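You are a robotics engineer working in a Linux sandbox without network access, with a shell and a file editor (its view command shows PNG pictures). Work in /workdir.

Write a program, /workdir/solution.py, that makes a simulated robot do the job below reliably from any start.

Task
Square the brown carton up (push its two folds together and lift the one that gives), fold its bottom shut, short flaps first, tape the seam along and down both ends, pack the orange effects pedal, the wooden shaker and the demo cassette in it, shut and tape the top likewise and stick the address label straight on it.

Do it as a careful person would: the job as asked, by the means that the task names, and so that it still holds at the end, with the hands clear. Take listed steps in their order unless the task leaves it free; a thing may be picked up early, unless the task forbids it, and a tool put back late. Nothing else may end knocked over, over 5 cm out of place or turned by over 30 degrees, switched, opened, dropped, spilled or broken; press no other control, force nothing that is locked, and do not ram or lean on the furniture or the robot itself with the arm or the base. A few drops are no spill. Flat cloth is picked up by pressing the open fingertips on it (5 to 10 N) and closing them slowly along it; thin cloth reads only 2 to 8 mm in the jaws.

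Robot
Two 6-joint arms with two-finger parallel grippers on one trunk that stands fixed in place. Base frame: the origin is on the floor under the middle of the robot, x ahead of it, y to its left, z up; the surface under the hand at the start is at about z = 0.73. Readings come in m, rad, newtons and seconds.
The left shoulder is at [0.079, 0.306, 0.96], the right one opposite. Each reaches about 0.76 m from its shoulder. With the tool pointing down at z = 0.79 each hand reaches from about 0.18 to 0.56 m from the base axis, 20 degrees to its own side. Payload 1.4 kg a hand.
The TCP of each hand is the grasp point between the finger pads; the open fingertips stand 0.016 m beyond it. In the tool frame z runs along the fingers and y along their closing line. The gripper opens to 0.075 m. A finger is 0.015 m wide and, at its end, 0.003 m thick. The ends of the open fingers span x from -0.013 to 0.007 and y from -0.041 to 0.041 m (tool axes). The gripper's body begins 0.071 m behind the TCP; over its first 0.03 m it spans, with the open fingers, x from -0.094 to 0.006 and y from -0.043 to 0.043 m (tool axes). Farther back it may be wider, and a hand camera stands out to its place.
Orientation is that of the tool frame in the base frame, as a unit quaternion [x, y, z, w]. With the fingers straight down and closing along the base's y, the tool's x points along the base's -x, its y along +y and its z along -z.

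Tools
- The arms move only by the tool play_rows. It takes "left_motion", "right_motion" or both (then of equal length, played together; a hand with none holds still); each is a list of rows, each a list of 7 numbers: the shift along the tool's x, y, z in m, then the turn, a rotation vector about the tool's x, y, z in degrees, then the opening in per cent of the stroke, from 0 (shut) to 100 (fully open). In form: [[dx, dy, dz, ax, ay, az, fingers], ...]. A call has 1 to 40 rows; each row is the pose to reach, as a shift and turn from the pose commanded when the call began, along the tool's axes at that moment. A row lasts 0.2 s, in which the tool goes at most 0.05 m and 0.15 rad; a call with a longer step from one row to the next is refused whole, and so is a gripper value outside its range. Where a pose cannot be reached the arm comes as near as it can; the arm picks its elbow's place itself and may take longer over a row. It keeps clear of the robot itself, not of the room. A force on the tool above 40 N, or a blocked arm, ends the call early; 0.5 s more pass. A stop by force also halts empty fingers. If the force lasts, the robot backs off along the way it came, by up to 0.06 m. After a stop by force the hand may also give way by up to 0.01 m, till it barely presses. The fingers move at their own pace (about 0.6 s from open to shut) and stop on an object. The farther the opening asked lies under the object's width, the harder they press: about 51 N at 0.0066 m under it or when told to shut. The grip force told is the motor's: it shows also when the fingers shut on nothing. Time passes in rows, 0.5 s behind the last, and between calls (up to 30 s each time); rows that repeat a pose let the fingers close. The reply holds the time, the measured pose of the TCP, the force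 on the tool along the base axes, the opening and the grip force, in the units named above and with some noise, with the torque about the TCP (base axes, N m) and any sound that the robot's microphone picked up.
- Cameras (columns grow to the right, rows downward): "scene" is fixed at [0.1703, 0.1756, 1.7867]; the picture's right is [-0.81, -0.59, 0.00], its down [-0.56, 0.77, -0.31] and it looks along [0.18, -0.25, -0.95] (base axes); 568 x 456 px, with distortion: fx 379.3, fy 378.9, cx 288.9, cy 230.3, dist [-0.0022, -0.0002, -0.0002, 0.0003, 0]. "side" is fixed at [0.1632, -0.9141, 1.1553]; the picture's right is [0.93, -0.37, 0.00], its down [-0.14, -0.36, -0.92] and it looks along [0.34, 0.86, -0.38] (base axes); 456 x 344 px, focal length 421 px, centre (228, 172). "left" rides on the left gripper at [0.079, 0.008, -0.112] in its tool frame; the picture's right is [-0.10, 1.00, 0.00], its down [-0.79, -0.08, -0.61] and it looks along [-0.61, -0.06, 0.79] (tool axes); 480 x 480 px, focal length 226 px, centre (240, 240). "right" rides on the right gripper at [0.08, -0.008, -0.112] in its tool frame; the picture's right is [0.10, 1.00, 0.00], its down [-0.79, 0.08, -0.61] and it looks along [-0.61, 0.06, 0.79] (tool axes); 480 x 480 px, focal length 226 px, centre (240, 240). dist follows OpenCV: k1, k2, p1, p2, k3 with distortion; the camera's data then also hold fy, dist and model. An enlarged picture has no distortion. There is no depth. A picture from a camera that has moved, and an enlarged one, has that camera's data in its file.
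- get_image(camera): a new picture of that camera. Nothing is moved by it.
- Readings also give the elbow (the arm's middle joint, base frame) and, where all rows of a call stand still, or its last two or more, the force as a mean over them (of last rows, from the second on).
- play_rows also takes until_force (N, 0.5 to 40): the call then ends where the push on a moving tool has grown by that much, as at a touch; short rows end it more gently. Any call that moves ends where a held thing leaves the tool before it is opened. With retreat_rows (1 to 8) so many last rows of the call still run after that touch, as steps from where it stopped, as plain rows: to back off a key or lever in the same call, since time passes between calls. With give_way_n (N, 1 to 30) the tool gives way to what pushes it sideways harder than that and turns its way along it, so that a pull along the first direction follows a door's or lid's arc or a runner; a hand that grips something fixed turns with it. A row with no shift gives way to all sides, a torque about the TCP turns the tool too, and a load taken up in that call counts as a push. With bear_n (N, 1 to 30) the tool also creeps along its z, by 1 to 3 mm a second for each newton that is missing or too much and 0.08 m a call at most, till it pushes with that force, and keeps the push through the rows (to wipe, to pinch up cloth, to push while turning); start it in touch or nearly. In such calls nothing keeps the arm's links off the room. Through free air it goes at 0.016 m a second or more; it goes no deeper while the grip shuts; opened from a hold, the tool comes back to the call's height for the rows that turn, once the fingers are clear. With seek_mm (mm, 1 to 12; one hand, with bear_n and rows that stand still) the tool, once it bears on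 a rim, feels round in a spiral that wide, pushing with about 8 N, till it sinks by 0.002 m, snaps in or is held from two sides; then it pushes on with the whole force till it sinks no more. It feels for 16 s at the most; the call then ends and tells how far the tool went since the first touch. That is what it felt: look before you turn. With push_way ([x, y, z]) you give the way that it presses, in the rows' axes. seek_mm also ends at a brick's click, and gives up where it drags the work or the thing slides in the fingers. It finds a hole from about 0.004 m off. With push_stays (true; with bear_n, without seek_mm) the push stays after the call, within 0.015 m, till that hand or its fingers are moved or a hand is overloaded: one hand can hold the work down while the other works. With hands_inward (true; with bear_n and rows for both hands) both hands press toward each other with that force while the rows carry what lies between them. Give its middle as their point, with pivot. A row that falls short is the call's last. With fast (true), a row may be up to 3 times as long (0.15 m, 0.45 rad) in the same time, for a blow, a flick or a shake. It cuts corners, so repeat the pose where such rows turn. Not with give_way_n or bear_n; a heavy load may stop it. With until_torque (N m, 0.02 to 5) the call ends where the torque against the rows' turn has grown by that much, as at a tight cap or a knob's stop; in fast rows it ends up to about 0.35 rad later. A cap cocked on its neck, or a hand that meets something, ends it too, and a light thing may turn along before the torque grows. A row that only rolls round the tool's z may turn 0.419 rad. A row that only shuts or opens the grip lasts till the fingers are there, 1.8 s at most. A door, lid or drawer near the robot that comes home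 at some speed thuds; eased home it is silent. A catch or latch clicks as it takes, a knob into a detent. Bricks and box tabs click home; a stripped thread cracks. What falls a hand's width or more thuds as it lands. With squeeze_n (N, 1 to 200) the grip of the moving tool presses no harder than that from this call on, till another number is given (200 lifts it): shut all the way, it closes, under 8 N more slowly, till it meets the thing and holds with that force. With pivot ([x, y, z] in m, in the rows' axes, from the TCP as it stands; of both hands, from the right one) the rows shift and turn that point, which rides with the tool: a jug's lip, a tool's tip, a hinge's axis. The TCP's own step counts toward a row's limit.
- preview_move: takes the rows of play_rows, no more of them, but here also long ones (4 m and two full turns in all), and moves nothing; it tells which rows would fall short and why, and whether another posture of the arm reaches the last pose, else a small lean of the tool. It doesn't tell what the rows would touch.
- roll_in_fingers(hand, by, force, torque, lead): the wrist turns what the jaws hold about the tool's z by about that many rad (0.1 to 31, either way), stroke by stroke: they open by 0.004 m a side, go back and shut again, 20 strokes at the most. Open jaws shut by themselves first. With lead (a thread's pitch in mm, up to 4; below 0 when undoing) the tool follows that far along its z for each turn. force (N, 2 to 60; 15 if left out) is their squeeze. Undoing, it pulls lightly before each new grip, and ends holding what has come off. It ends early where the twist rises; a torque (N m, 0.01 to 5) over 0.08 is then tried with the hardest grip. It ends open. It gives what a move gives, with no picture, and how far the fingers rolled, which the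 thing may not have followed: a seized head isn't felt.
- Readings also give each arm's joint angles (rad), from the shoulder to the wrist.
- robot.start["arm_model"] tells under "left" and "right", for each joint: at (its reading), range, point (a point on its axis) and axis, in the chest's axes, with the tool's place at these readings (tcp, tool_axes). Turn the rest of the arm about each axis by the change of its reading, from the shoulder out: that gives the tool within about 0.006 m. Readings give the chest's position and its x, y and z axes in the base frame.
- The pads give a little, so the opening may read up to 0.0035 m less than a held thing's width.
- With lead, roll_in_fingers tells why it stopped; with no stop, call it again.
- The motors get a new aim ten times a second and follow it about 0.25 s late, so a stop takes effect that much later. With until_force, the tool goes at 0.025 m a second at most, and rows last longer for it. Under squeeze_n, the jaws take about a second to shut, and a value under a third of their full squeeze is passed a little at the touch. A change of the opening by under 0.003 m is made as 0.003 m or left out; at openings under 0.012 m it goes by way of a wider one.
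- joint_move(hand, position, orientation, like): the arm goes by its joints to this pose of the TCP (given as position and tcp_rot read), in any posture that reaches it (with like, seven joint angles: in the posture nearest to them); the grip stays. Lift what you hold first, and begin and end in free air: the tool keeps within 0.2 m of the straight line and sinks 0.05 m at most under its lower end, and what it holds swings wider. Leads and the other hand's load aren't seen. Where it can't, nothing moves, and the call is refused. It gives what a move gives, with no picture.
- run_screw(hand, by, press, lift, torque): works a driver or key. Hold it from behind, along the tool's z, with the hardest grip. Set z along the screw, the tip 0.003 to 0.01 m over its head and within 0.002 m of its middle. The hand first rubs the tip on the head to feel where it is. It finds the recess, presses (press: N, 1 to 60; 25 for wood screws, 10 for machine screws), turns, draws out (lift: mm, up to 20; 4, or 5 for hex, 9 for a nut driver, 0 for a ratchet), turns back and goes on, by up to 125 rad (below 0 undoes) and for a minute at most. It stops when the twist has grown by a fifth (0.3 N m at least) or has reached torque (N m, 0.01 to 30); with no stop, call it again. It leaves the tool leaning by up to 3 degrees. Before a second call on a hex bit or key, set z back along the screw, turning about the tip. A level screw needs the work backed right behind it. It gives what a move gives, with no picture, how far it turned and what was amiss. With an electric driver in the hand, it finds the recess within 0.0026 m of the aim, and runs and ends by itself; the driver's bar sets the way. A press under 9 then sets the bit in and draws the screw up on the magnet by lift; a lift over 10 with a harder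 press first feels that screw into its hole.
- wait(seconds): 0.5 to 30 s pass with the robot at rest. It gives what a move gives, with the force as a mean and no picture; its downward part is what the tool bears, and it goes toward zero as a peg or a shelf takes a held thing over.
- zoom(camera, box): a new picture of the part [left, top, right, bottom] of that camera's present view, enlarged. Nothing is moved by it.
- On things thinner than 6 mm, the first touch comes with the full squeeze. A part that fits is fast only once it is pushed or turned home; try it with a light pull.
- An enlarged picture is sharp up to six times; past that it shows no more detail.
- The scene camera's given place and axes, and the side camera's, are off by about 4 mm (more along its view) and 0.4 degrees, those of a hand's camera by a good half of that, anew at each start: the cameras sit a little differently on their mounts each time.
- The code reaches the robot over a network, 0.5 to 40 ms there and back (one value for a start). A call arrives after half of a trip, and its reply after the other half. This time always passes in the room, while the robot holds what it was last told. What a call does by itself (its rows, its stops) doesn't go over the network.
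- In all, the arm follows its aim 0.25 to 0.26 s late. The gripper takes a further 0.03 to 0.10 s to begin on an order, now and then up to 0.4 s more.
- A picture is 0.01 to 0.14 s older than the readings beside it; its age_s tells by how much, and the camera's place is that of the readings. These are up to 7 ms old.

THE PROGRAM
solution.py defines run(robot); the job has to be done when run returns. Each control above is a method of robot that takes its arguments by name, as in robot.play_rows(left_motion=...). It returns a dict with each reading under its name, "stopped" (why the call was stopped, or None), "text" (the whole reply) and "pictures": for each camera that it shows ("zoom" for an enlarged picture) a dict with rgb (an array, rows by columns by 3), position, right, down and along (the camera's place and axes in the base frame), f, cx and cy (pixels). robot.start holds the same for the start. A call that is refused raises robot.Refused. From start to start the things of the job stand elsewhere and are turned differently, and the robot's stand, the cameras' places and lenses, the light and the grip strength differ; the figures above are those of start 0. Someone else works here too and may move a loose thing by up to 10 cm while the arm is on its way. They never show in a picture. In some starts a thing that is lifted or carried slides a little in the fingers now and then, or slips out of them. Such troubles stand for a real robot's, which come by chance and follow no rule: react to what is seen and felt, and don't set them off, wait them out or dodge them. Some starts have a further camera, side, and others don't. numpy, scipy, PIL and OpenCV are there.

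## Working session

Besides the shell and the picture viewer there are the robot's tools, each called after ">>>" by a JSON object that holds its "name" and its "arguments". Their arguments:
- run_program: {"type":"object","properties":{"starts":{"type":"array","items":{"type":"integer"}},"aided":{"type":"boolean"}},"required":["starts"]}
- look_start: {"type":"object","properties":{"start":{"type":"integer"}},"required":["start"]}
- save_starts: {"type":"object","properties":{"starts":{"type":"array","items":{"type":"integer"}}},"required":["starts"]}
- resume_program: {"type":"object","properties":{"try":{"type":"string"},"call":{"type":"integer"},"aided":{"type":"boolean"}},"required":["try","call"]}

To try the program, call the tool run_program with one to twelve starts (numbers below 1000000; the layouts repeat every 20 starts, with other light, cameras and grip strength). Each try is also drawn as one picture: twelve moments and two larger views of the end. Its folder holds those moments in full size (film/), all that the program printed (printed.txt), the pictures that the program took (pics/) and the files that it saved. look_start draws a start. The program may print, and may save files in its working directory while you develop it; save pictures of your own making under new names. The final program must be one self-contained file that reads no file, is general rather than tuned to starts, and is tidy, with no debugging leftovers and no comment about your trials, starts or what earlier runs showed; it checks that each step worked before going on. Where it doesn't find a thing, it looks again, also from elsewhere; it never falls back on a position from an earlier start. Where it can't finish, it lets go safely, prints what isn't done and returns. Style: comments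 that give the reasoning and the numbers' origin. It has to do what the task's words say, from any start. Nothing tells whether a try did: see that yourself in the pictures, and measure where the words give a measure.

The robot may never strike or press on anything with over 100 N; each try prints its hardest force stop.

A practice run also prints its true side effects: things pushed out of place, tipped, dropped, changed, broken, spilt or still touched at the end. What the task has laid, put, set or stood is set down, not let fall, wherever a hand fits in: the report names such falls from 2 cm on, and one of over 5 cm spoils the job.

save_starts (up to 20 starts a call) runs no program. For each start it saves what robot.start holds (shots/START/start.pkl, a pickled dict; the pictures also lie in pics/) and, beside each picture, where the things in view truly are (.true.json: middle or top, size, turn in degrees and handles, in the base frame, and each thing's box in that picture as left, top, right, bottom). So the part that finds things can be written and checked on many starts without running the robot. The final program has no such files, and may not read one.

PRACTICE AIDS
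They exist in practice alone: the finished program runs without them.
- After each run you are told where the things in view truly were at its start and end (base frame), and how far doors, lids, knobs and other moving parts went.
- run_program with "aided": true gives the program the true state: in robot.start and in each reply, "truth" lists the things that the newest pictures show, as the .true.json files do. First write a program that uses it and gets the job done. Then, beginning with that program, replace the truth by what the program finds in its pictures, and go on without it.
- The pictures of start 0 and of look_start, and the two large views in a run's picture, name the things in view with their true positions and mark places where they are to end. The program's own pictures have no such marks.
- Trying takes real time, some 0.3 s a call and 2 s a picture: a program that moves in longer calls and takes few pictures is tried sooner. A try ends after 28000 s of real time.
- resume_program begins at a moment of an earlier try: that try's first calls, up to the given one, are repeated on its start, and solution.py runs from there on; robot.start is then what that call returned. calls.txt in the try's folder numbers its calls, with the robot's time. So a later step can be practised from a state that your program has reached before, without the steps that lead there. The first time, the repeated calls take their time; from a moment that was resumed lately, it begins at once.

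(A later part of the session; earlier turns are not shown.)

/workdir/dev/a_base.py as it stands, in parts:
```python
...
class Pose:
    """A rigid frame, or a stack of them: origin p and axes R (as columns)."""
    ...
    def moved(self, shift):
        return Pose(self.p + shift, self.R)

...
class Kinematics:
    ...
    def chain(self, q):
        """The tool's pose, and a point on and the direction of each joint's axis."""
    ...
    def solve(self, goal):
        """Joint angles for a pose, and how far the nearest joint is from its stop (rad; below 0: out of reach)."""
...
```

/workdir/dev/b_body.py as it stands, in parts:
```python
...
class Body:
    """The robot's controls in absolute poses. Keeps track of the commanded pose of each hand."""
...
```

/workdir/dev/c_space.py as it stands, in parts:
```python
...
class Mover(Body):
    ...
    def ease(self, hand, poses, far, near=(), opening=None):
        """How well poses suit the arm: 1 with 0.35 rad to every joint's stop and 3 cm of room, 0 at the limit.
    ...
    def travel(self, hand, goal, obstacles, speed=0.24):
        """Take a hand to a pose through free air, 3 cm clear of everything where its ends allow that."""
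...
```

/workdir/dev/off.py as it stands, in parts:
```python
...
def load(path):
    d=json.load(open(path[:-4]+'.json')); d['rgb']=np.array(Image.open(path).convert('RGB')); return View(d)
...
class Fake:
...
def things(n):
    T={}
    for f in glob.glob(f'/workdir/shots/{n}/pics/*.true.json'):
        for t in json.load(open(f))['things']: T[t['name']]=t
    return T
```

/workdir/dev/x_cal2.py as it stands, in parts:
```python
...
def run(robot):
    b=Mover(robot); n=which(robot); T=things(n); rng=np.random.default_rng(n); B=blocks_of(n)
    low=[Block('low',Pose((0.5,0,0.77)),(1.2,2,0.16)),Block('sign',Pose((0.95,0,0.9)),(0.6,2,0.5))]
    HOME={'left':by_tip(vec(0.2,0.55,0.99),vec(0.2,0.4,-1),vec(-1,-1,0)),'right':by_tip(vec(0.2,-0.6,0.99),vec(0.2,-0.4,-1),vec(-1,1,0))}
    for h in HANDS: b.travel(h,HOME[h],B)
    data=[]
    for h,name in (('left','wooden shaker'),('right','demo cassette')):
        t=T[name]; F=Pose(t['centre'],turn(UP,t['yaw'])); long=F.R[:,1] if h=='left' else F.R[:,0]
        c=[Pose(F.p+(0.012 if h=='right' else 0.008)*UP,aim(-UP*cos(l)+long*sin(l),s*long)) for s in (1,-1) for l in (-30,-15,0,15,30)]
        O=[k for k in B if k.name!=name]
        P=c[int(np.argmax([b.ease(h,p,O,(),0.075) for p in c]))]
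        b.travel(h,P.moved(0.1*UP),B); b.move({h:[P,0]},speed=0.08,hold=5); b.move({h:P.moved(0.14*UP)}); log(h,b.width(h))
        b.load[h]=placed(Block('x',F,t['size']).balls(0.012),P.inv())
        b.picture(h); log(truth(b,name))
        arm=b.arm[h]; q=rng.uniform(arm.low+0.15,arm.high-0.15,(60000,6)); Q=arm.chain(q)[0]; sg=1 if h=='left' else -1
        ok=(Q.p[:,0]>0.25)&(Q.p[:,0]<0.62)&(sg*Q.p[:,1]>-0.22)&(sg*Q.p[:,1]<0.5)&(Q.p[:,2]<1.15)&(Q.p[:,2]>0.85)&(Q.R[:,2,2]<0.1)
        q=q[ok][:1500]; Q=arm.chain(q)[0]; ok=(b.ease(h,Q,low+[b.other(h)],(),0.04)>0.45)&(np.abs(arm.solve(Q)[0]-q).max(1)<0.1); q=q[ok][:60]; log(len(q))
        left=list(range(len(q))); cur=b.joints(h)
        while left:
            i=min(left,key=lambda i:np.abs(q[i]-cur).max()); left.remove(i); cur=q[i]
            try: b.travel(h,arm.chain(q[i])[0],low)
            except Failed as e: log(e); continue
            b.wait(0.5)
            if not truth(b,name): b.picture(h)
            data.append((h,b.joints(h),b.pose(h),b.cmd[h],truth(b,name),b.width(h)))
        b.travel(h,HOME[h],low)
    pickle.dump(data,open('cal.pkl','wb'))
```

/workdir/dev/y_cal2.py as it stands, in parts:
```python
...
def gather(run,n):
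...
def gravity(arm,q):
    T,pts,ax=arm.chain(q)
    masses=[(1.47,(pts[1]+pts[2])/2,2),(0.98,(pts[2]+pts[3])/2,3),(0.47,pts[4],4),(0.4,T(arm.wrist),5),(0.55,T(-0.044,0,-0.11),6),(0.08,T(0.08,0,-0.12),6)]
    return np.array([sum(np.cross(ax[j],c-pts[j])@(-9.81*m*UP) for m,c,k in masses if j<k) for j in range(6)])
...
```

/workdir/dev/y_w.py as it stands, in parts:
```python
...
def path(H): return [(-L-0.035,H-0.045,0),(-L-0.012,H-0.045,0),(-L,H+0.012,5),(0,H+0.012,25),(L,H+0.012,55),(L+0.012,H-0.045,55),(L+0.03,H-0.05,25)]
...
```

>>> {"name": "run_program", "arguments": {"starts": [0,18,9], "aided": true}}

```text
start 0: the program crashed; ended at 213 s after 127 calls; force stops 0; side effects: pk shaker is still touched; picture: runs/057_start0/film.png
truly, at the start (base frame, m): orange effects pedal middle [0.396, -0.019, 0.749], turned 48.0 degrees; brown carton inside top [0.394, -0.234, 0.808], turned -69.0 degrees; wooden shaker middle [0.445, 0.092, 0.748], turned -69.0 degrees; demo cassette middle [0.648, -0.266, 0.765], turned -70.0 degrees; address label middle [0.6, 0.052, 0.805], turned -88.0 degrees; woofer middle [0.365, 0.365, 0.759], turned -90.0 degrees; brass thumb nut middle [0.345, 0.463, 0.737], turned -90.0 degrees; brown carton left bottom flap middle [0.346, -0.22, 0.738], turned to 0.0 degrees (shut 90.0, open 0.0); brown carton front bottom flap middle [0.353, -0.25, 0.732], turned to 0.0 degrees (shut 90.0, open 0.0); brass thumb nut middle [0.4, 0.463, 0.737], turned -90.0 degrees; brown carton back bottom flap middle [0.405, -0.39, 0.741], turned to 0.0 degrees (shut 90.0, open 0.0); woofer ring middle [0.365, 0.245, 0.735], turned -90.0 degrees; brown carton left wall middle [0.425, -0.19, 0.738], turned to 2.0 degrees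 (shut 90.0, open 0.0); brown carton right bottom flap middle [0.42, -0.417, 0.734], turned to -0.0 degrees (shut 90.0, open 0.0); brown carton back wall middle [0.489, -0.359, 0.741], turned to 178.0 degrees (shut 90.0, open 0.0); plywood frame middle [0.54, 0.385, 0.742], turned 0.0 degrees
truly, at the end (base frame, m): orange effects pedal middle [0.396, -0.019, 0.749], turned 48.0 degrees; brown carton inside top [0.394, -0.234, 0.808], turned -69.0 degrees; wooden shaker middle [0.194, 0.556, 0.99], turned -42.0 degrees; demo cassette middle [0.648, -0.266, 0.765], turned -70.0 degrees; address label middle [0.6, 0.052, 0.805], turned -88.0 degrees; brass thumb nut middle [0.345, 0.463, 0.737], turned -90.0 degrees; oak parts strip middle [0.375, 0.635, 0.736], turned -90.0 degrees; brass thumb nut middle [0.4, 0.463, 0.737], turned -90.0 degrees; woofer middle [0.365, 0.365, 0.759], turned -90.0 degrees; brown carton right bottom flap middle [0.42, -0.417, 0.734], turned to -0.0 degrees (shut 90.0, open 0.0); brown carton back bottom flap middle [0.405, -0.39, 0.741], turned to 0.0 degrees (shut 90.0, open 0.0); speaker back panel middle [0.52, 0.565, 0.788], turned -90.0 degrees; red tape gun middle [0.512, -0.526, 0.759], turned 8.0 degrees; woofer ring middle [0.365, 0.245, 0.735], turned -90.0 degrees
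truly, parts that move: brown carton left bottom flap turns from 90 (shut) to 0 (open) degrees: 0 at the start, 0 to 0 on the way, 0 at the end; brown carton front bottom flap turns from 90 (shut) to 0 (open) degrees: 0 at the start, 0 to 0 on the way, 0 at the end; brown carton back bottom flap turns from 90 (shut) to 0 (open) degrees: 0 at the start, 0 to 0 on the way, 0 at the end; brown carton left wall turns from 90 (shut) to 0 (open) degrees: 2 at the start, 2 to 2 on the way, 2 at the end; brown carton right bottom flap turns from 90 (shut) to 0 (open) degrees: -0 at the start, -0 to -0 on the way, -0 at the end; brown carton back wall turns from 90 (shut) to 0 (open) degrees: 178 at the start, 178 to 178 on the way, 178 at the end; brown carton right wall turns from 90 (shut) to 0 (open) degrees: 2 at the start, 2 to 2 on the way, 2 at the end; brown carton left top flap turns from 90 (shut) to 0 (open) degrees: 0 at the start, 0 to 0 on the way, 0 at the end
Traceback (most recent call last):
  File "/workdir/dev/x_cal2.py", line 13, in run
    b.travel(h,P.moved(0.1*UP),B); b.move({h:[P,0]},speed=0.08,hold=5); b.move({h:P.moved(0.14*UP)}); log(h,b.width(h))
    ~~~~~~~~^^^^^^^^^^^^^^^^^^^^^
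  File "/workdir/dev/c_space.py", line 205, in travel
    raise Failed(f"the {hand} arm does not reach its goal")
a_base.Failed: the right arm does not reach its goal

start 18: the program crashed; ended at 213 s after 127 calls; force stops 0; side effects: none; picture: runs/057_start18/film.png
truly, at the start (base frame, m): brown carton middle [0.451, -0.067, 0.732], turned -86.0 degrees; orange effects pedal middle [0.393, 0.119, 0.749], turned -84.0 degrees; brown carton inside top [0.407, -0.07, 0.808], turned -86.0 degrees; wooden shaker middle [0.456, 0.195, 0.748], turned 97.0 degrees; demo cassette middle [0.617, 0.0, 0.765], turned -92.0 degrees; address label middle [0.57, 0.192, 0.805], turned -88.0 degrees; woofer middle [0.365, 0.515, 0.759], turned -90.0 degrees; brown carton back bottom flap middle [0.373, -0.223, 0.741], turned to 0.0 degrees (shut 90.0, open 0.0); brown carton front bottom flap middle [0.363, -0.073, 0.732], turned to 0.0 degrees (shut 90.0, open 0.0); brown carton left bottom flap middle [0.365, -0.043, 0.738], turned to 0.0 degrees (shut 90.0, open 0.0); woofer ring middle [0.365, 0.395, 0.735], turned -90.0 degrees; brass thumb nut middle [0.345, 0.613, 0.737], turned -90.0 degrees; brown carton back wall middle [0.462, -0.216, 0.741], turned to 178.0 degrees (shut 90.0, open 0.0); brown carton left wall middle [0.449, -0.037, 0.738], turned to 2.0 degrees (shut 90.0, open 0.0); brass thumb nut middle [0.4, 0.613, 0.737], turned -90.0 degrees; brown carton back top flap middle [0.55, -0.21, 0.741], turned to 0.0 degrees (shut 90.0, open 0.0)
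truly, at the end (base frame, m): brown carton middle [0.451, -0.067, 0.732], turned -86.0 degrees; orange effects pedal middle [0.393, 0.119, 0.749], turned -84.0 degrees; brown carton inside top [0.407, -0.07, 0.808], turned -86.0 degrees; wooden shaker middle [0.431, 0.28, 0.748], turned -105.0 degrees; demo cassette middle [0.617, 0.0, 0.765], turned -92.0 degrees; address label middle [0.57, 0.192, 0.805], turned -88.0 degrees; woofer ring middle [0.365, 0.395, 0.735], turned -90.0 degrees; plywood frame middle [0.54, 0.535, 0.742], turned 0.0 degrees; red tape gun middle [0.489, -0.389, 0.759], turned 4.0 degrees
truly, parts that move: brown carton back bottom flap turns from 90 (shut) to 0 (open) degrees: 0 at the start, 0 to 0 on the way, 0 at the end; brown carton front bottom flap turns from 90 (shut) to 0 (open) degrees: 0 at the start, 0 to 0 on the way, 0 at the end; brown carton left bottom flap turns from 90 (shut) to 0 (open) degrees: 0 at the start, 0 to 0 on the way, 0 at the end; brown carton back wall turns from 90 (shut) to 0 (open) degrees: 178 at the start, 178 to 178 on the way, 178 at the end; brown carton left wall turns from 90 (shut) to 0 (open) degrees: 2 at the start, 2 to 2 on the way, 2 at the end; brown carton back top flap turns from 90 (shut) to 0 (open) degrees: 0 at the start, 0 to 0 on the way, 0 at the end; brown carton front top flap turns from 90 (shut) to 0 (open) degrees: 0 at the start, 0 to 0 on the way, 0 at the end; brown carton left top flap turns from 90 (shut) to 0 (open) degrees: 0 at the start, 0 to 0 on the way, 0 at the end
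Traceback (most recent call last):
  File "/workdir/dev/x_cal2.py", line 13, in run
    b.travel(h,P.moved(0.1*UP),B); b.move({h:[P,0]},speed=0.08,hold=5); b.move({h:P.moved(0.14*UP)}); log(h,b.width(h))
    ~~~~~~~~^^^^^^^^^^^^^^^^^^^^^
  File "/workdir/dev/c_space.py", line 205, in travel
    raise Failed(f"the {hand} arm does not reach its goal")
a_base.Failed: the right arm does not reach its goal

start 9: the program crashed; ended at 217 s after 127 calls; force stops 0; side effects: pk shaker is still touched; picture: runs/057_start9/film.png
truly, at the start (base frame, m): brown carton middle [0.375, -0.185, 0.732], turned -90.0 degrees; orange effects pedal middle [0.564, -0.095, 0.749], turned -102.0 degrees; brown carton inside top [0.33, -0.185, 0.808], turned -90.0 degrees; wooden shaker middle [0.364, 0.108, 0.748], turned -13.0 degrees; demo cassette middle [0.565, -0.26, 0.765], turned -88.0 degrees; address label middle [0.5, 0.055, 0.805], turned -90.0 degrees; woofer middle [0.315, 0.365, 0.759], turned -90.0 degrees; brass thumb nut middle [0.295, 0.463, 0.737], turned -90.0 degrees; brass thumb nut middle [0.35, 0.463, 0.737], turned -90.0 degrees; woofer ring middle [0.315, 0.245, 0.735], turned -90.0 degrees; plywood frame middle [0.49, 0.385, 0.742], turned 0.0 degrees; brown carton left bottom flap middle [0.29, -0.155, 0.738], turned to 0.0 degrees (shut 90.0, open 0.0); brown carton front bottom flap middle [0.286, -0.185, 0.732], turned to 0.0 degrees (shut 90.0, open 0.0); brown carton left wall middle [0.375, -0.155, 0.738], turned to 2.0 degrees (shut 90.0, open 0.0); brown carton back bottom flap middle [0.286, -0.335, 0.741], turned to 0.0 degrees (shut 90.0, open 0.0); brown carton back wall middle [0.375, -0.335, 0.741], turned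 to 178.0 degrees (shut 90.0, open 0.0)
truly, at the end (base frame, m): brown carton middle [0.375, -0.185, 0.732], turned -90.0 degrees; orange effects pedal middle [0.564, -0.095, 0.749], turned -102.0 degrees; brown carton inside top [0.33, -0.185, 0.808], turned -90.0 degrees; wooden shaker middle [0.186, 0.535, 0.971], turned 137.0 degrees; demo cassette middle [0.565, -0.26, 0.765], turned -88.0 degrees; address label middle [0.5, 0.055, 0.805], turned -90.0 degrees; woofer middle [0.315, 0.365, 0.759], turned -90.0 degrees; red tape gun middle [0.424, -0.571, 0.759], turned 10.0 degrees; brown carton right bottom flap middle [0.29, -0.365, 0.734], turned to -0.0 degrees (shut 90.0, open 0.0); speaker back panel middle [0.47, 0.565, 0.788], turned -90.0 degrees; brown carton back bottom flap middle [0.286, -0.335, 0.741], turned to 0.0 degrees (shut 90.0, open 0.0); brown carton right wall middle [0.375, -0.365, 0.734], turned to 2.0 degrees (shut 90.0, open 0.0); brown carton back wall middle [0.375, -0.335, 0.741], turned to 178.0 degrees (shut 90.0, open 0.0); woofer ring middle [0.315, 0.245, 0.735], turned -90.0 degrees; plywood frame middle [0.49, 0.385, 0.742], turned 0.0 degrees; brown carton right top flap middle [0.46, -0.365, 0.734], turned to -0.0 degrees (shut 90.0, open 0.0)
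truly, parts that move: brown carton left bottom flap turns from 90 (shut) to 0 (open) degrees: 0 at the start, 0 to 0 on the way, 0 at the end; brown carton front bottom flap turns from 90 (shut) to 0 (open) degrees: 0 at the start, 0 to 0 on the way, 0 at the end; brown carton left wall turns from 90 (shut) to 0 (open) degrees: 2 at the start, 2 to 2 on the way, 2 at the end; brown carton back bottom flap turns from 90 (shut) to 0 (open) degrees: 0 at the start, 0 to 0 on the way, 0 at the end; brown carton back wall turns from 90 (shut) to 0 (open) degrees: 178 at the start, 178 to 178 on the way, 178 at the end; brown carton right bottom flap turns from 90 (shut) to 0 (open) degrees: -0 at the start, -0 to -0 on the way, -0 at the end; brown carton right wall turns from 90 (shut) to 0 (open) degrees: 2 at the start, 2 to 2 on the way, 2 at the end; brown carton left top flap turns from 90 (shut) to 0 (open) degrees: 0 at the start, 0 to 0 on the way, 0 at the end
Traceback (most recent call last):
  File "/workdir/dev/x_cal2.py", line 13, in run
    b.travel(h,P.moved(0.1*UP),B); b.move({h:[P,0]},speed=0.08,hold=5); b.move({h:P.moved(0.14*UP)}); log(h,b.width(h))
    ~~~~~~~~^^^^^^^^^^^^^^^^^^^^^
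  File "/workdir/dev/c_space.py", line 205, in travel
    raise Failed(f"the {hand} arm does not reach its goal")
a_base.Failed: the right arm does not reach its goal
```

```bash
cd /workdir; for s in 0 18 9; do cat runs/057_start$s/log.txt | cut -c1-200 | head -12; done; grep -n "left the\|thud" runs/057_start18/*.txt | head
```

```text
left 0.0353
[{'name': 'wooden shaker', 'centre': [0.444, 0.089, 0.878], 'size': [0.036, 0.1, 0.036], 'yaw': -66.0, 'tilt': 5, 'foot_top_z': [0.858, 0.899]}]
60
left 0.0355
[{'name': 'wooden shaker', 'centre': [0.452, 0.192, 0.878], 'size': [0.036, 0.1, 0.036], 'yaw': 98.0, 'tilt': 1, 'foot_top_z': [0.859, 0.897]}]
60
  !! call 46: stopped in row 5 (left hand): the held thing left the tool; the commanded pose is now the measured one
the left arm met something on its way
left 0.0354
[{'name': 'wooden shaker', 'centre': [0.366, 0.11, 0.882], 'size': [0.036, 0.1, 0.036], 'yaw': -12.0, 'tilt': 2, 'foot_top_z': [0.864, 0.901]}]
60
runs/057_start18/log.txt:4:  !! call 46: stopped in row 5 (left hand): the held thing left the tool; the commanded pose is now the measured one
```

```bash
cd /workdir/dev; python3 - <<'EOF'
s=open('x_cal2.py').read()
s=s.replace("""        c=[Pose(F.p+(0.012 if h=='right' else 0.008)*UP,aim(-UP*cos(l)+long*sin(l),s*long)) for s in (1,-1) for l in (-30,-15,0,15,30)]""",
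"""        c=[Pose(F.p+(0.012 if h=='right' else 0.008)*UP,aim(-UP*cos(l)+long*sin(l)+np.cross(UP,long)*k,s*long)) for s in (1,-1) for l in (-30,-15,0,15,30) for k in (-0.3,0,0.3)]""")
s=s.replace("b.ease(h,p,O,(),0.075) for p in c","min(b.ease(h,p,O,(),0.075),b.ease(h,p.moved(0.1*UP),O,(),0.075)) for p in c")
s=s.replace("('right','demo cassette')","('right','orange effects pedal')").replace("if h=='left' else F.R[:,0]","").replace("0.012 if h=='right' else 0.008","0.008")
s=s.replace("        b.travel(h,HOME[h],low)\n    pickle","        b.travel(h,HOME[h],low)\n        pickle")
open('x_cal2.py','w').write(s)
EOF
cat > /tmp/t.py <<'EOF'
import sys; sys.path.insert(0,'/workdir/dev')
from off import *
for n in range(20):
    T=things(n); print(n,*[ (np.round(np.array(T[k]['centre'][:2])*1000).astype(int).tolist(),int(T[k]['yaw'])) if k in T else None for k in ('orange effects pedal','wooden shaker','demo cassette','address label','red tape gun')])
EOF
python3 /tmp/t.py
```

```text
0 ([396, -19], 48) ([445, 92], -69) ([648, -266], -70) ([600, 52], -88) None
1 ([484, 63], 8) ([323, 118], 21) ([591, -90], -116) ([591, 115], -70) None
2 ([331, 83], 110) ([355, 195], -46) ([562, -156], -78) ([527, 138], -113) None
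3 ([465, 59], 99) ([466, -27], 109) ([610, -137], -70) ([582, 65], -83) None
4 ([445, 140], 12) ([326, 231], 129) ([584, -83], -125) ([576, 176], -105) ([442, -421], 16)
5 ([336, 144], 178) ([465, 149], -112) ([665, -160], -88) ([600, 155], -90) None
6 ([282, 41], -116) ([301, 171], 129) ([560, -266], -91) ([473, 94], -119) ([432, -489], 20)
7 ([253, -33], -16) ([369, 50], 47) ([588, -193], -73) ([493, 63], -69) None
8 ([306, 97], -114) ([576, -5], 108) ([565, -160], -88) ([500, 155], -90) None
9 ([564, -95], -102) ([364, 108], -13) ([565, -260], -88) ([500, 55], -90) None
10 ([405, 43], -101) ([478, 159], 162) ([706, -99], -105) ([630, 71], -78) None
11 ([229, 46], 14) ([363, 65], 113) ([503, -174], -85) ([483, 16], -101) None
12 ([617, -136], 33) ([561, 253], -28) ([530, -227], -114) ([646, 128], -152) ([267, -332], -45)
13 ([520, -47], -163) ([259, 141], 177) ([518, -237], -68) ([455, 132], -78) ([397, -500], 0)
14 ([265, -7], -65) ([383, 45], 15) ([527, -177], -92) ([479, 37], -77) None
15 ([462, 120], -93) ([320, 118], -128) ([649, -130], -113) ([577, 193], -112) None
16 ([363, 24], 142) ([200, 25], 0) ([511, -192], -98) ([468, -37], -97) None
17 ([347, 56], -94) ([286, 142], 99) ([565, -210], -88) ([500, 105], -90) None
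18 ([393, 119], -84) ([456, 195], 97) ([617, 0], -92) ([570, 192], -88) None
19 ([338, 73], -87) ([393, 157], 61) ([596, -96], -84) ([523, 140], -98) None
```

>>> {"name": "run_program", "arguments": {"starts": [0,9], "aided": true}}

```text
start 0: the program ran to its end; ended at 424 s after 252 calls; force stops 0; side effects: pk pedal is still touched; pk shaker is still touched; picture: runs/058_start0/film.png
truly, at the start (base frame, m): orange effects pedal middle [0.396, -0.019, 0.749], turned 48.0 degrees; brown carton inside top [0.394, -0.234, 0.808], turned -69.0 degrees; wooden shaker middle [0.445, 0.092, 0.748], turned -69.0 degrees; demo cassette middle [0.648, -0.266, 0.765], turned -70.0 degrees; address label middle [0.6, 0.052, 0.805], turned -88.0 degrees; woofer middle [0.365, 0.365, 0.759], turned -90.0 degrees; brass thumb nut middle [0.345, 0.463, 0.737], turned -90.0 degrees; brown carton left bottom flap middle [0.346, -0.22, 0.738], turned to 0.0 degrees (shut 90.0, open 0.0); brown carton front bottom flap middle [0.353, -0.25, 0.732], turned to 0.0 degrees (shut 90.0, open 0.0); brass thumb nut middle [0.4, 0.463, 0.737], turned -90.0 degrees; brown carton back bottom flap middle [0.405, -0.39, 0.741], turned to 0.0 degrees (shut 90.0, open 0.0); woofer ring middle [0.365, 0.245, 0.735], turned -90.0 degrees; brown carton left wall middle [0.425, -0.19, 0.738], turned to 2.0 degrees (shut 90.0, open 0.0); brown carton right bottom flap middle [0.42, -0.417, 0.734], turned to -0.0 degrees (shut 90.0, open 0.0); brown carton back wall middle [0.489, -0.359, 0.741], turned to 178.0 degrees (shut 90.0, open 0.0); plywood frame middle [0.54, 0.385, 0.742], turned 0.0 degrees
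truly, at the end (base frame, m): orange effects pedal middle [0.195, -0.591, 0.984], turned 44.0 degrees; brown carton inside top [0.394, -0.234, 0.808], turned -69.0 degrees; wooden shaker middle [0.188, 0.558, 0.98], turned -42.0 degrees; demo cassette middle [0.648, -0.266, 0.765], turned -70.0 degrees; address label middle [0.6, 0.052, 0.805], turned -88.0 degrees; brass thumb nut middle [0.345, 0.463, 0.737], turned -90.0 degrees; oak parts strip middle [0.375, 0.635, 0.736], turned -90.0 degrees; brass thumb nut middle [0.4, 0.463, 0.737], turned -90.0 degrees; woofer middle [0.365, 0.365, 0.759], turned -90.0 degrees; brown carton right bottom flap middle [0.42, -0.417, 0.734], turned to -0.0 degrees (shut 90.0, open 0.0); brown carton back bottom flap middle [0.405, -0.39, 0.741], turned to 0.0 degrees (shut 90.0, open 0.0); red tape gun middle [0.512, -0.526, 0.759], turned 8.0 degrees; speaker back panel middle [0.52, 0.565, 0.788], turned -90.0 degrees; woofer ring middle [0.365, 0.245, 0.735], turned -90.0 degrees; brown carton right wall middle [0.499, -0.387, 0.734], turned to 2.0 degrees (shut 90.0, open 0.0)
truly, parts that move: brown carton left bottom flap turns from 90 (shut) to 0 (open) degrees: 0 at the start, 0 to 0 on the way, 0 at the end; brown carton front bottom flap turns from 90 (shut) to 0 (open) degrees: 0 at the start, 0 to 0 on the way, 0 at the end; brown carton back bottom flap turns from 90 (shut) to 0 (open) degrees: 0 at the start, 0 to 0 on the way, 0 at the end; brown carton left wall turns from 90 (shut) to 0 (open) degrees: 2 at the start, 2 to 2 on the way, 2 at the end; brown carton right bottom flap turns from 90 (shut) to 0 (open) degrees: -0 at the start, -0 to -0 on the way, -0 at the end; brown carton back wall turns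 from 90 (shut) to 0 (open) degrees: 178 at the start, 178 to 178 on the way, 178 at the end; brown carton right wall turns from 90 (shut) to 0 (open) degrees: 2 at the start, 2 to 2 on the way, 2 at the end; brown carton left top flap turns from 90 (shut) to 0 (open) degrees: 0 at the start, 0 to 0 on the way, 0 at the end

start 9: the program ran to its end; ended at 428 s after 251 calls; force stops 0; side effects: pk shaker is still touched; pk pedal was dropped, not set down; orange effects pedal was let fall 16 cm into its place; picture: runs/058_start9/film.png
truly, at the start (base frame, m): brown carton middle [0.375, -0.185, 0.732], turned -90.0 degrees; orange effects pedal middle [0.564, -0.095, 0.749], turned -102.0 degrees; brown carton inside top [0.33, -0.185, 0.808], turned -90.0 degrees; wooden shaker middle [0.364, 0.108, 0.748], turned -13.0 degrees; demo cassette middle [0.565, -0.26, 0.765], turned -88.0 degrees; address label middle [0.5, 0.055, 0.805], turned -90.0 degrees; woofer middle [0.315, 0.365, 0.759], turned -90.0 degrees; brass thumb nut middle [0.295, 0.463, 0.737], turned -90.0 degrees; brass thumb nut middle [0.35, 0.463, 0.737], turned -90.0 degrees; woofer ring middle [0.315, 0.245, 0.735], turned -90.0 degrees; plywood frame middle [0.49, 0.385, 0.742], turned 0.0 degrees; brown carton left bottom flap middle [0.29, -0.155, 0.738], turned to 0.0 degrees (shut 90.0, open 0.0); brown carton front bottom flap middle [0.286, -0.185, 0.732], turned to 0.0 degrees (shut 90.0, open 0.0); brown carton left wall middle [0.375, -0.155, 0.738], turned to 2.0 degrees (shut 90.0, open 0.0); brown carton back bottom flap middle [0.286, -0.335, 0.741], turned to 0.0 degrees (shut 90.0, open 0.0); brown carton back wall middle [0.375, -0.335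, 0.741], turned to 178.0 degrees (shut 90.0, open 0.0)
truly, at the end (base frame, m): brown carton middle [0.373, -0.183, 0.735], turned -89.0 degrees; orange effects pedal middle [0.437, -0.416, 0.758], turned -68.0 degrees; brown carton inside top [0.328, -0.187, 0.812], turned -89.0 degrees; wooden shaker middle [0.196, 0.547, 0.966], turned 137.0 degrees; demo cassette middle [0.565, -0.26, 0.765], turned -88.0 degrees; address label middle [0.5, 0.055, 0.805], turned -90.0 degrees; woofer middle [0.315, 0.365, 0.759], turned -90.0 degrees; red tape gun middle [0.424, -0.571, 0.759], turned 10.0 degrees; brown carton right bottom flap middle [0.292, -0.365, 0.732], turned to 0.0 degrees (shut 90.0, open 0.0); speaker back panel middle [0.47, 0.565, 0.788], turned -90.0 degrees; brown carton back bottom flap middle [0.287, -0.335, 0.739], turned to 0.0 degrees (shut 90.0, open 0.0); brown carton right wall middle [0.377, -0.364, 0.732], turned to 2.0 degrees (shut 90.0, open 0.0); brown carton back wall middle [0.376, -0.334, 0.739], turned to 178.0 degrees (shut 90.0, open 0.0); woofer ring middle [0.315, 0.245, 0.735], turned -90.0 degrees; plywood frame middle [0.49, 0.385, 0.742], turned 0.0 degrees; brown carton right top flap middle [0.462, -0.362, 0.732], turned to 0.3 degrees (shut 90.0, open 0.0)
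truly, parts that move: brown carton left bottom flap turns from 90 (shut) to 0 (open) degrees: 0 at the start, 0 to 0 on the way, 0 at the end; brown carton front bottom flap turns from 90 (shut) to 0 (open) degrees: 0 at the start, 0 to 0 on the way, 0 at the end; brown carton left wall turns from 90 (shut) to 0 (open) degrees: 2 at the start, 2 to 2 on the way, 2 at the end; brown carton back bottom flap turns from 90 (shut) to 0 (open) degrees: 0 at the start, 0 to 0 on the way, 0 at the end; brown carton back wall turns from 90 (shut) to 0 (open) degrees: 178 at the start, 178 to 178 on the way, 178 at the end; brown carton right bottom flap turns from 90 (shut) to 0 (open) degrees: -0 at the start, -0 to -0 on the way, 0 at the end; brown carton right wall turns from 90 (shut) to 0 (open) degrees: 2 at the start, 2 to 2 on the way, 2 at the end; brown carton left top flap turns from 90 (shut) to 0 (open) degrees: 0 at the start, 0 to 0 on the way, 0 at the end
```

```bash
cd /workdir/dev; cat ../runs/058_start9/log.txt | cut -c1-160 | tail -3; cat > y_cal3.py <<'EOF'
from y_cal2 import *
sets=[]
for n in (0,9):
    b=Body(Fake(n)); data=pickle.load(open(f'/workdir/runs/058_start{n}/cal.pkl','rb'))
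    for h in HANDS:
        S=[]
        for hh,q,T,cmd,t,w in data:
            if hh!=h or not t or w<0.02: continue
            _,pts,ax=b.arm[h].chain(q)
            S.append(dict(q=q,T=T,c=np.array(t[0]['centre']),yaw=t[0]['yaw'],tilt=t[0]['tilt'],tau=gravity(b.arm[h],q),pts=pts,ax=ax,lag=q-b.arm[h].solve(cmd)[0],arm=b.arm[h]))
        print(n,h,len(S)); 
        if len(S)>20: sets.append(S)
if __name__=='__main__':
  for S in sets:
    loc=np.array([d['T'].inv()(d['c']) for d in S]); print('raw',np.round(loc.mean(0)*1000,1),np.round(loc.std(0)*1000,1))
    for name in ('off','off+base','flex','lash','flex+lash','sin','lag'):
        def A(d):
            J=np.cross(d['ax'],d['c']-d['pts']).T; cols=[d['T'].R,J]
            if 'base' in name: cols+=[np.eye(3),np.cross(np.eye(3),d['c']-d['pts'][0]).T]
            if 'flex' in name: cols+=[J*d['tau']]
            if 'lash' in name: cols+=[J*np.tanh(d['tau']/0.02)]
            if 'sin' in name: cols+=[J*np.sin(d['q']),J*np.cos(d['q'])]
            if 'lag' in name: cols+=[J*np.sign(d['lag'])]
            return np.hstack(cols)
        M=np.vstack([A(d) for d in S]); y=np.concatenate([d['c']-d['T'].p for d in S]); k=M.shape[1]
        p=np.linalg.lstsq(np.vstack([M,np.eye(k)*0.002]),np.r_[y,np.zeros(k)],rcond=None)[0]; r=(M@p-y).reshape(-1,3)
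        print('  ',name,np.round(r.std(0)*1000,1),np.round(p[:3]*1000,1),np.round(p[3:9]/DEG,1),np.round(p[9:]/DEG,1))
        if name=='flex+lash': print('      ',np.round(np.linalg.norm(r,axis=1)*1000).astype(int))
EOF
python3 y_cal3.py
```

```text
60
  !! call 225: stopped in row 18 (right hand): the held thing left the tool; the commanded pose is now the measured one
the right arm met something on its way
0 left 60
0 right 60
9 left 60
9 right 46
raw [ 6.4 -2.9 14.1] [7.1 6.4 5.8]
   off [2.3 5.3 5.3] [ 8.2 -4.1 16.1] [-0.1 -1.3  1.4 -2.6 -0.9 -2.2] []
   off+base [0.6 1.  0.8] [10.1 -0.5 23.2] [-0.3  0.5  0.2 -3.6 -1.6  1. ] [-0.8  0.1  0.   0.4 -0.9  0.3]
   flex [2.1 5.6 2.8] [ 8.5  1.5 17.9] [-0.  -3.6  3.  -2.  -0.8  3.4] [-0.   0.2 -0.1 -1.   0.4 -0.1]
   lash [2.3 5.1 5.2] [ 8.2 -4.5 16.2] [-0.2 -2.2  0.7  1.4 -0.8 -2.8] [ 0.   0.9  0.7 -4.4 -0.5  2.1]
   flex+lash [2.4 5.4 2.7] [ 8.5  1.5 17.5] [-0.  -3.5  1.5  0.3 -0.8  3.2] [ -0.    0.2  -0.2  -0.8   1.4 -75.2   0.    0.1   1.5  -2.6  -0.5   5.8]
       [ 5  2  4  4  8  5  7  7  2  3  2  5  8  8  5 12 11  1  5  6  4  2 10  2  3  6  5  8 11  5  3  6  2  7 11  7  5  8  8  7  5 12  4 12 11  5  9  6 11 10 10  6  3  7  5  7  3  5 10 13]
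   sin [1.8 2.3 2. ] [ 9.9 -5.7 20.9] [-1.3 -4.7  3.4 -3.4 -1.2 -4.8] [ 2.3  2.4 -0.6  0.3 -0.4 -0.4  0.4  1.9  0.5  0.1 -0.1  0.6]
   lag [2.3 5.4 4.5] [ 7.7 -3.  15.9] [-0.1 -1.3  1.5 -2.8 -0.8 -0.8] [-0.1 -0.3  0.3 -0.4 -0.4  2.1]
raw [ 1.6 -2.5 11.8] [2.4 3.1 3.3]
   off [1.4 0.9 1.3] [ 0.5 -0.9 11. ] [ 0.8  0.6 -0.5  1.   1.7 -0.1] []
   off+base [0.7 0.9 0.7] [ 0.4  1.6 10.5] [ 0.3  0.9 -0.3  1.1  1.7 -2.9] [ 0.1  0.1 -0.2  0.  -1.   0.3]
   flex [1.2 1.  1.1] [ 0.9 -2.8 11.5] [ 0.8  0.3 -1.1  0.5  1.7  2.3] [ 0.   0.   0.1  0.5  0.8 15.9]
   lash [1.4 0.9 1.2] [ 0.7 -2.8 11.1] [ 0.8  0.6 -0.3  0.6  1.7  2.5] [ 0.  -0.  -0.3  0.4  0.   0.6]
   flex+lash [1.1 1.  1.1] [ 0.8 -3.8 11.5] [ 0.8  0.3 -0.5  0.4  1.7  3.5] [ 0.   0.   0.1  0.4  0.2 31.3 -0.   0.  -0.5  0.2  0.2 -1.1]
       [1 1 1 1 1 1 2 2 2 1 2 1 2 2 2 2 1 2 2 1 2 1 2 1 2 1 2 1 2 2 3 2 1 1 2 2 3 4 1 3 3 2 3 1 2 2 2 2 1 2 1 2 1 2 3 2 3 3 2 3]
   sin [1.2 0.8 1.2] [ 0.5 -2.  10.7] [ 0.6  1.  -1.1  0.7  1.7  1.8] [-0.2 -0.   0.4 -0.   0.1 -0.8  0.3 -0.3 -0.2  0.6  0.2 -0.8]
   lag [1.2 0.7 1.2] [ 0.5 -3.5 10.9] [ 0.7  0.6 -0.6  0.9  1.7  3.4] [0.1 0.  0.1 0.2 0.1 0.3]
raw [-1.4  1.1 26.2] [5. 4. 6.]
   off [3.5 4.  4.9] [-2.5 -2.8 25.5] [ 0.3  0.6 -0.7  1.3  1.6 -2.1] []
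   off+base [3.1 3.3 4.4] [-3.6 -6.2 23.1] [ 0.3  0.5  0.3  1.7  1.9 -6.8] [ 0.5  0.  -0.2 -0.1 -1.4 -0.3]
   flex [3.2 4.1 4.5] [-1.   0.8 27. ] [ 0.3 -0.2 -2.2  0.3  1.8  3. ] [-0.   0.   0.3  1.1  2.9 42.5]
   lash [3.5 3.9 4.7] [-1.6 -1.8 26. ] [ 0.3 70.1 -0.4  0.7  1.7 -0.9] [  0.  -69.6  -0.4   0.6   0.2   2.1]
   flex+lash [3.2 4.1 4.4] [-0.9  1.2 27. ] [ 0.3 60.2 -1.1  0.3  1.8  3.5] [ -0.    0.    0.3   1.2   2.6  28.1   0.  -60.4  -1.1  -0.1   0.1   1. ]
       [12 13 11  6  8  9 10  8  9  3  2  3  4  2  1  4  2  3  3  6  3  5  4  4  6  6  3  5  6  3  1  3  4  4  3  1  4  3  4  5  4  6  5  3  7  6  6  8  6  4  6 11 13 12 13 14 11  9 11 11]
   sin [3.6 3.3 3.9] [-2.6 -6.6 26.4] [ 1.1  4.1 -1.2  1.3  1.8 -6.3] [-1.  -0.7  0.8 -1.1 -0.  -3.8 -0.6 -4.3  0.1  0.7  1.1 -1.8]
   lag [3.5 4.1 4.7] [-2.4 -2.  25.9] [ 0.4  0.6 -0.8  1.4  1.7 -1.1] [ 0.1 -0.  -0.   0.2  0.2  0.4]
raw [ 5.1  0.6 18. ] [2.6 2.7 3.5]
   off [1.9 1.7 1.7] [ 3.3 -4.9 18.9] [-0.7  0.2 -0.1  0.6 -2.   5.7] []
   off+base [1.5 1.5 0.9] [ 3.1 -4.7 19.6] [-0.2  0.7 -0.3  0.6 -2.   5.4] [ 0.  -0.2 -0.2 -0.3 -0.9 -0.2]
   flex [1.8 1.8 1.6] [ 3.8 -4.7 19.8] [-0.8 -0.5 -0.2  0.2 -2.   5.5] [0.  0.1 0.  0.4 1.4 3.8]
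   lash [1.9 1.7 1.7] [ 3.4 -4.4 18.9] [-0.8  0.2 -0.1  0.5 -2.   5.2] [ 0.  -0.1 -0.1  0.2 -0.   0.4]
   flex+lash [1.8 1.8 1.6] [ 3.8 -3.7 19.7] [-0.8 -0.3 -0.1  0.2 -2.   4.3] [ 0.   0.1  0.1  0.3  1.8 11.9  0.  -0.2 -0.1  0.1 -0.1 -0.5]
       [4 4 3 4 3 4 3 2 1 2 2 3 4 2 2 2 2 2 1 0 1 2 1 1 1 4 2 3 5 3 2 1 3 2 1 3 4 2 2 6 6 3 5 4 3 5]
   sin [1.7 1.6 1.5] [ 3.4 -0.5 20.1] [-0.4  0.4 -0.8 -0.1 -1.8 -0.5] [ 0.3  0.4  1.   0.2 -0.4  1.  -0.6 -0.7 -0.3  0.7  0.1  0.6]
   lag [1.8 1.8 1.6] [ 3.4 -4.  19. ] [-0.8  0.2 -0.1  0.5 -2.   4.5] [ 0.  -0.1 -0.   0.1  0.   0.2]
```

```bash
cd /workdir/dev; cat > y_cal4.py <<'EOF'
from y_cal3 import *
for n in (0,18):
    b=Body(Fake(n)); F=gather('056',n)
    for k,h in enumerate(HANDS):
        arm=b.arm[h]
        def JJ(q,T,c):
            _,pts,ax=arm.chain(q); I=np.eye(3)
            return np.vstack([np.hstack([ax.T,0*I,I]),np.hstack([np.cross(ax,c-pts).T,I,np.cross(I,c-pts[0]).T])])
        rows=[];y=[]
        for d in F[h]:
            L=np.linalg.cholesky(d['H']+1e-6*np.eye(6)).T; Rt=np.kron(np.eye(2),d['T'].R.T)
            rows.append(L@np.hstack([Rt@JJ(d['q'],d['T'],d['T'].p),np.eye(6)])); y.append(L@d['x'])
        M=np.vstack(rows); y=np.concatenate(y); pr=np.r_[.015,.015,.015,.04,.04,.05,[.01]*3,[.012]*3,[.004]*3,[.0025]*3]
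        p=np.linalg.lstsq(np.vstack([M*3,np.diag(1/pr)]),np.r_[y*3,pr*0],rcond=None)[0]
        print(n,h,'px',np.sqrt(((M@p-y).reshape(-1,6)**2).sum(1).mean()).round(2),np.round(p[:6]/DEG,1),np.round(p[6:9]*1000),np.round(p[9:12]/DEG,1),np.round(p[12:15]/DEG,1),np.round(p[15:]*1000,1))
        print('    chain-reading',np.round(np.abs([(arm.chain(d['q'])[0].p-d['T'].p)*1000 for d in F[h]]).max(0),1),np.round(max(arm.chain(d['q'])[0].gap(d['T'])[1] for d in F[h])/DEG,2))
        if n==0:
            S=sets[k]; A=np.vstack([d['T'].R for d in S]); e=np.concatenate([d['c']-d['T'].p-JJ(d['q'],d['T'],d['c'])[3:]@p[:12] for d in S])
            o=np.linalg.lstsq(A,e,rcond=None)[0]; r=(A@o-e).reshape(-1,3); print('    held',np.round(o*1000,1),'mean',np.round(r.mean(0)*1000,1),'sd',np.round(r.std(0)*1000,1))
EOF
python3 y_cal4.py
```

```text
0 left 60
0 right 60
9 left 60
9 right 46
0 left px 1.4 [-1.1  0.4 -0.4 -2.8 -1.7  2.4] [-26.  -2.  -6.] [-0.2 -0.7  0.7] [-0.1 -0.5 -0. ] [-0.8  1.4  3.4]
    chain-reading [1.2 0.5 0.8] 0.24
    held [ 7.2  0.1 27.3] mean [-6.6  2.8 -5.1] sd [3.8 4.  3.2]
0 right px 1.08 [ 0.6  0.7  0.1  0.6  1.8 -1. ] [ 5. -1. -3.] [ 0.4 -0.9  0.4] [-0.   0.2 -0. ] [-0.3 -0.2  0.9]
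    chain-reading [0.9 0.3 0.8] 0.18
    held [0.9 0.1 9. ] mean [ 1.4 -1.2  0.5] sd [1.8 1.4 1.6]
18 left px 0.7 [ 0.  -0.3  0.2 -3.8 -0.3  2.3] [-17.   6.   2.] [ 0.4 -0.2 -0. ] [ 0.2 -0.2 -0. ] [ 1.8 -0.7 -0.7]
    chain-reading [0.7 0.3 0.7] 0.17
18 right px 1.0 [-0.1  0.4  1.2  0.3 -3.   2.9] [10. -8.  1.] [-0.6 -0.9 -0. ] [-0.2 -0.4 -0. ] [-0.2  3.3  2.1]
    chain-reading [0.5 0.7 0.5] 0.17
```

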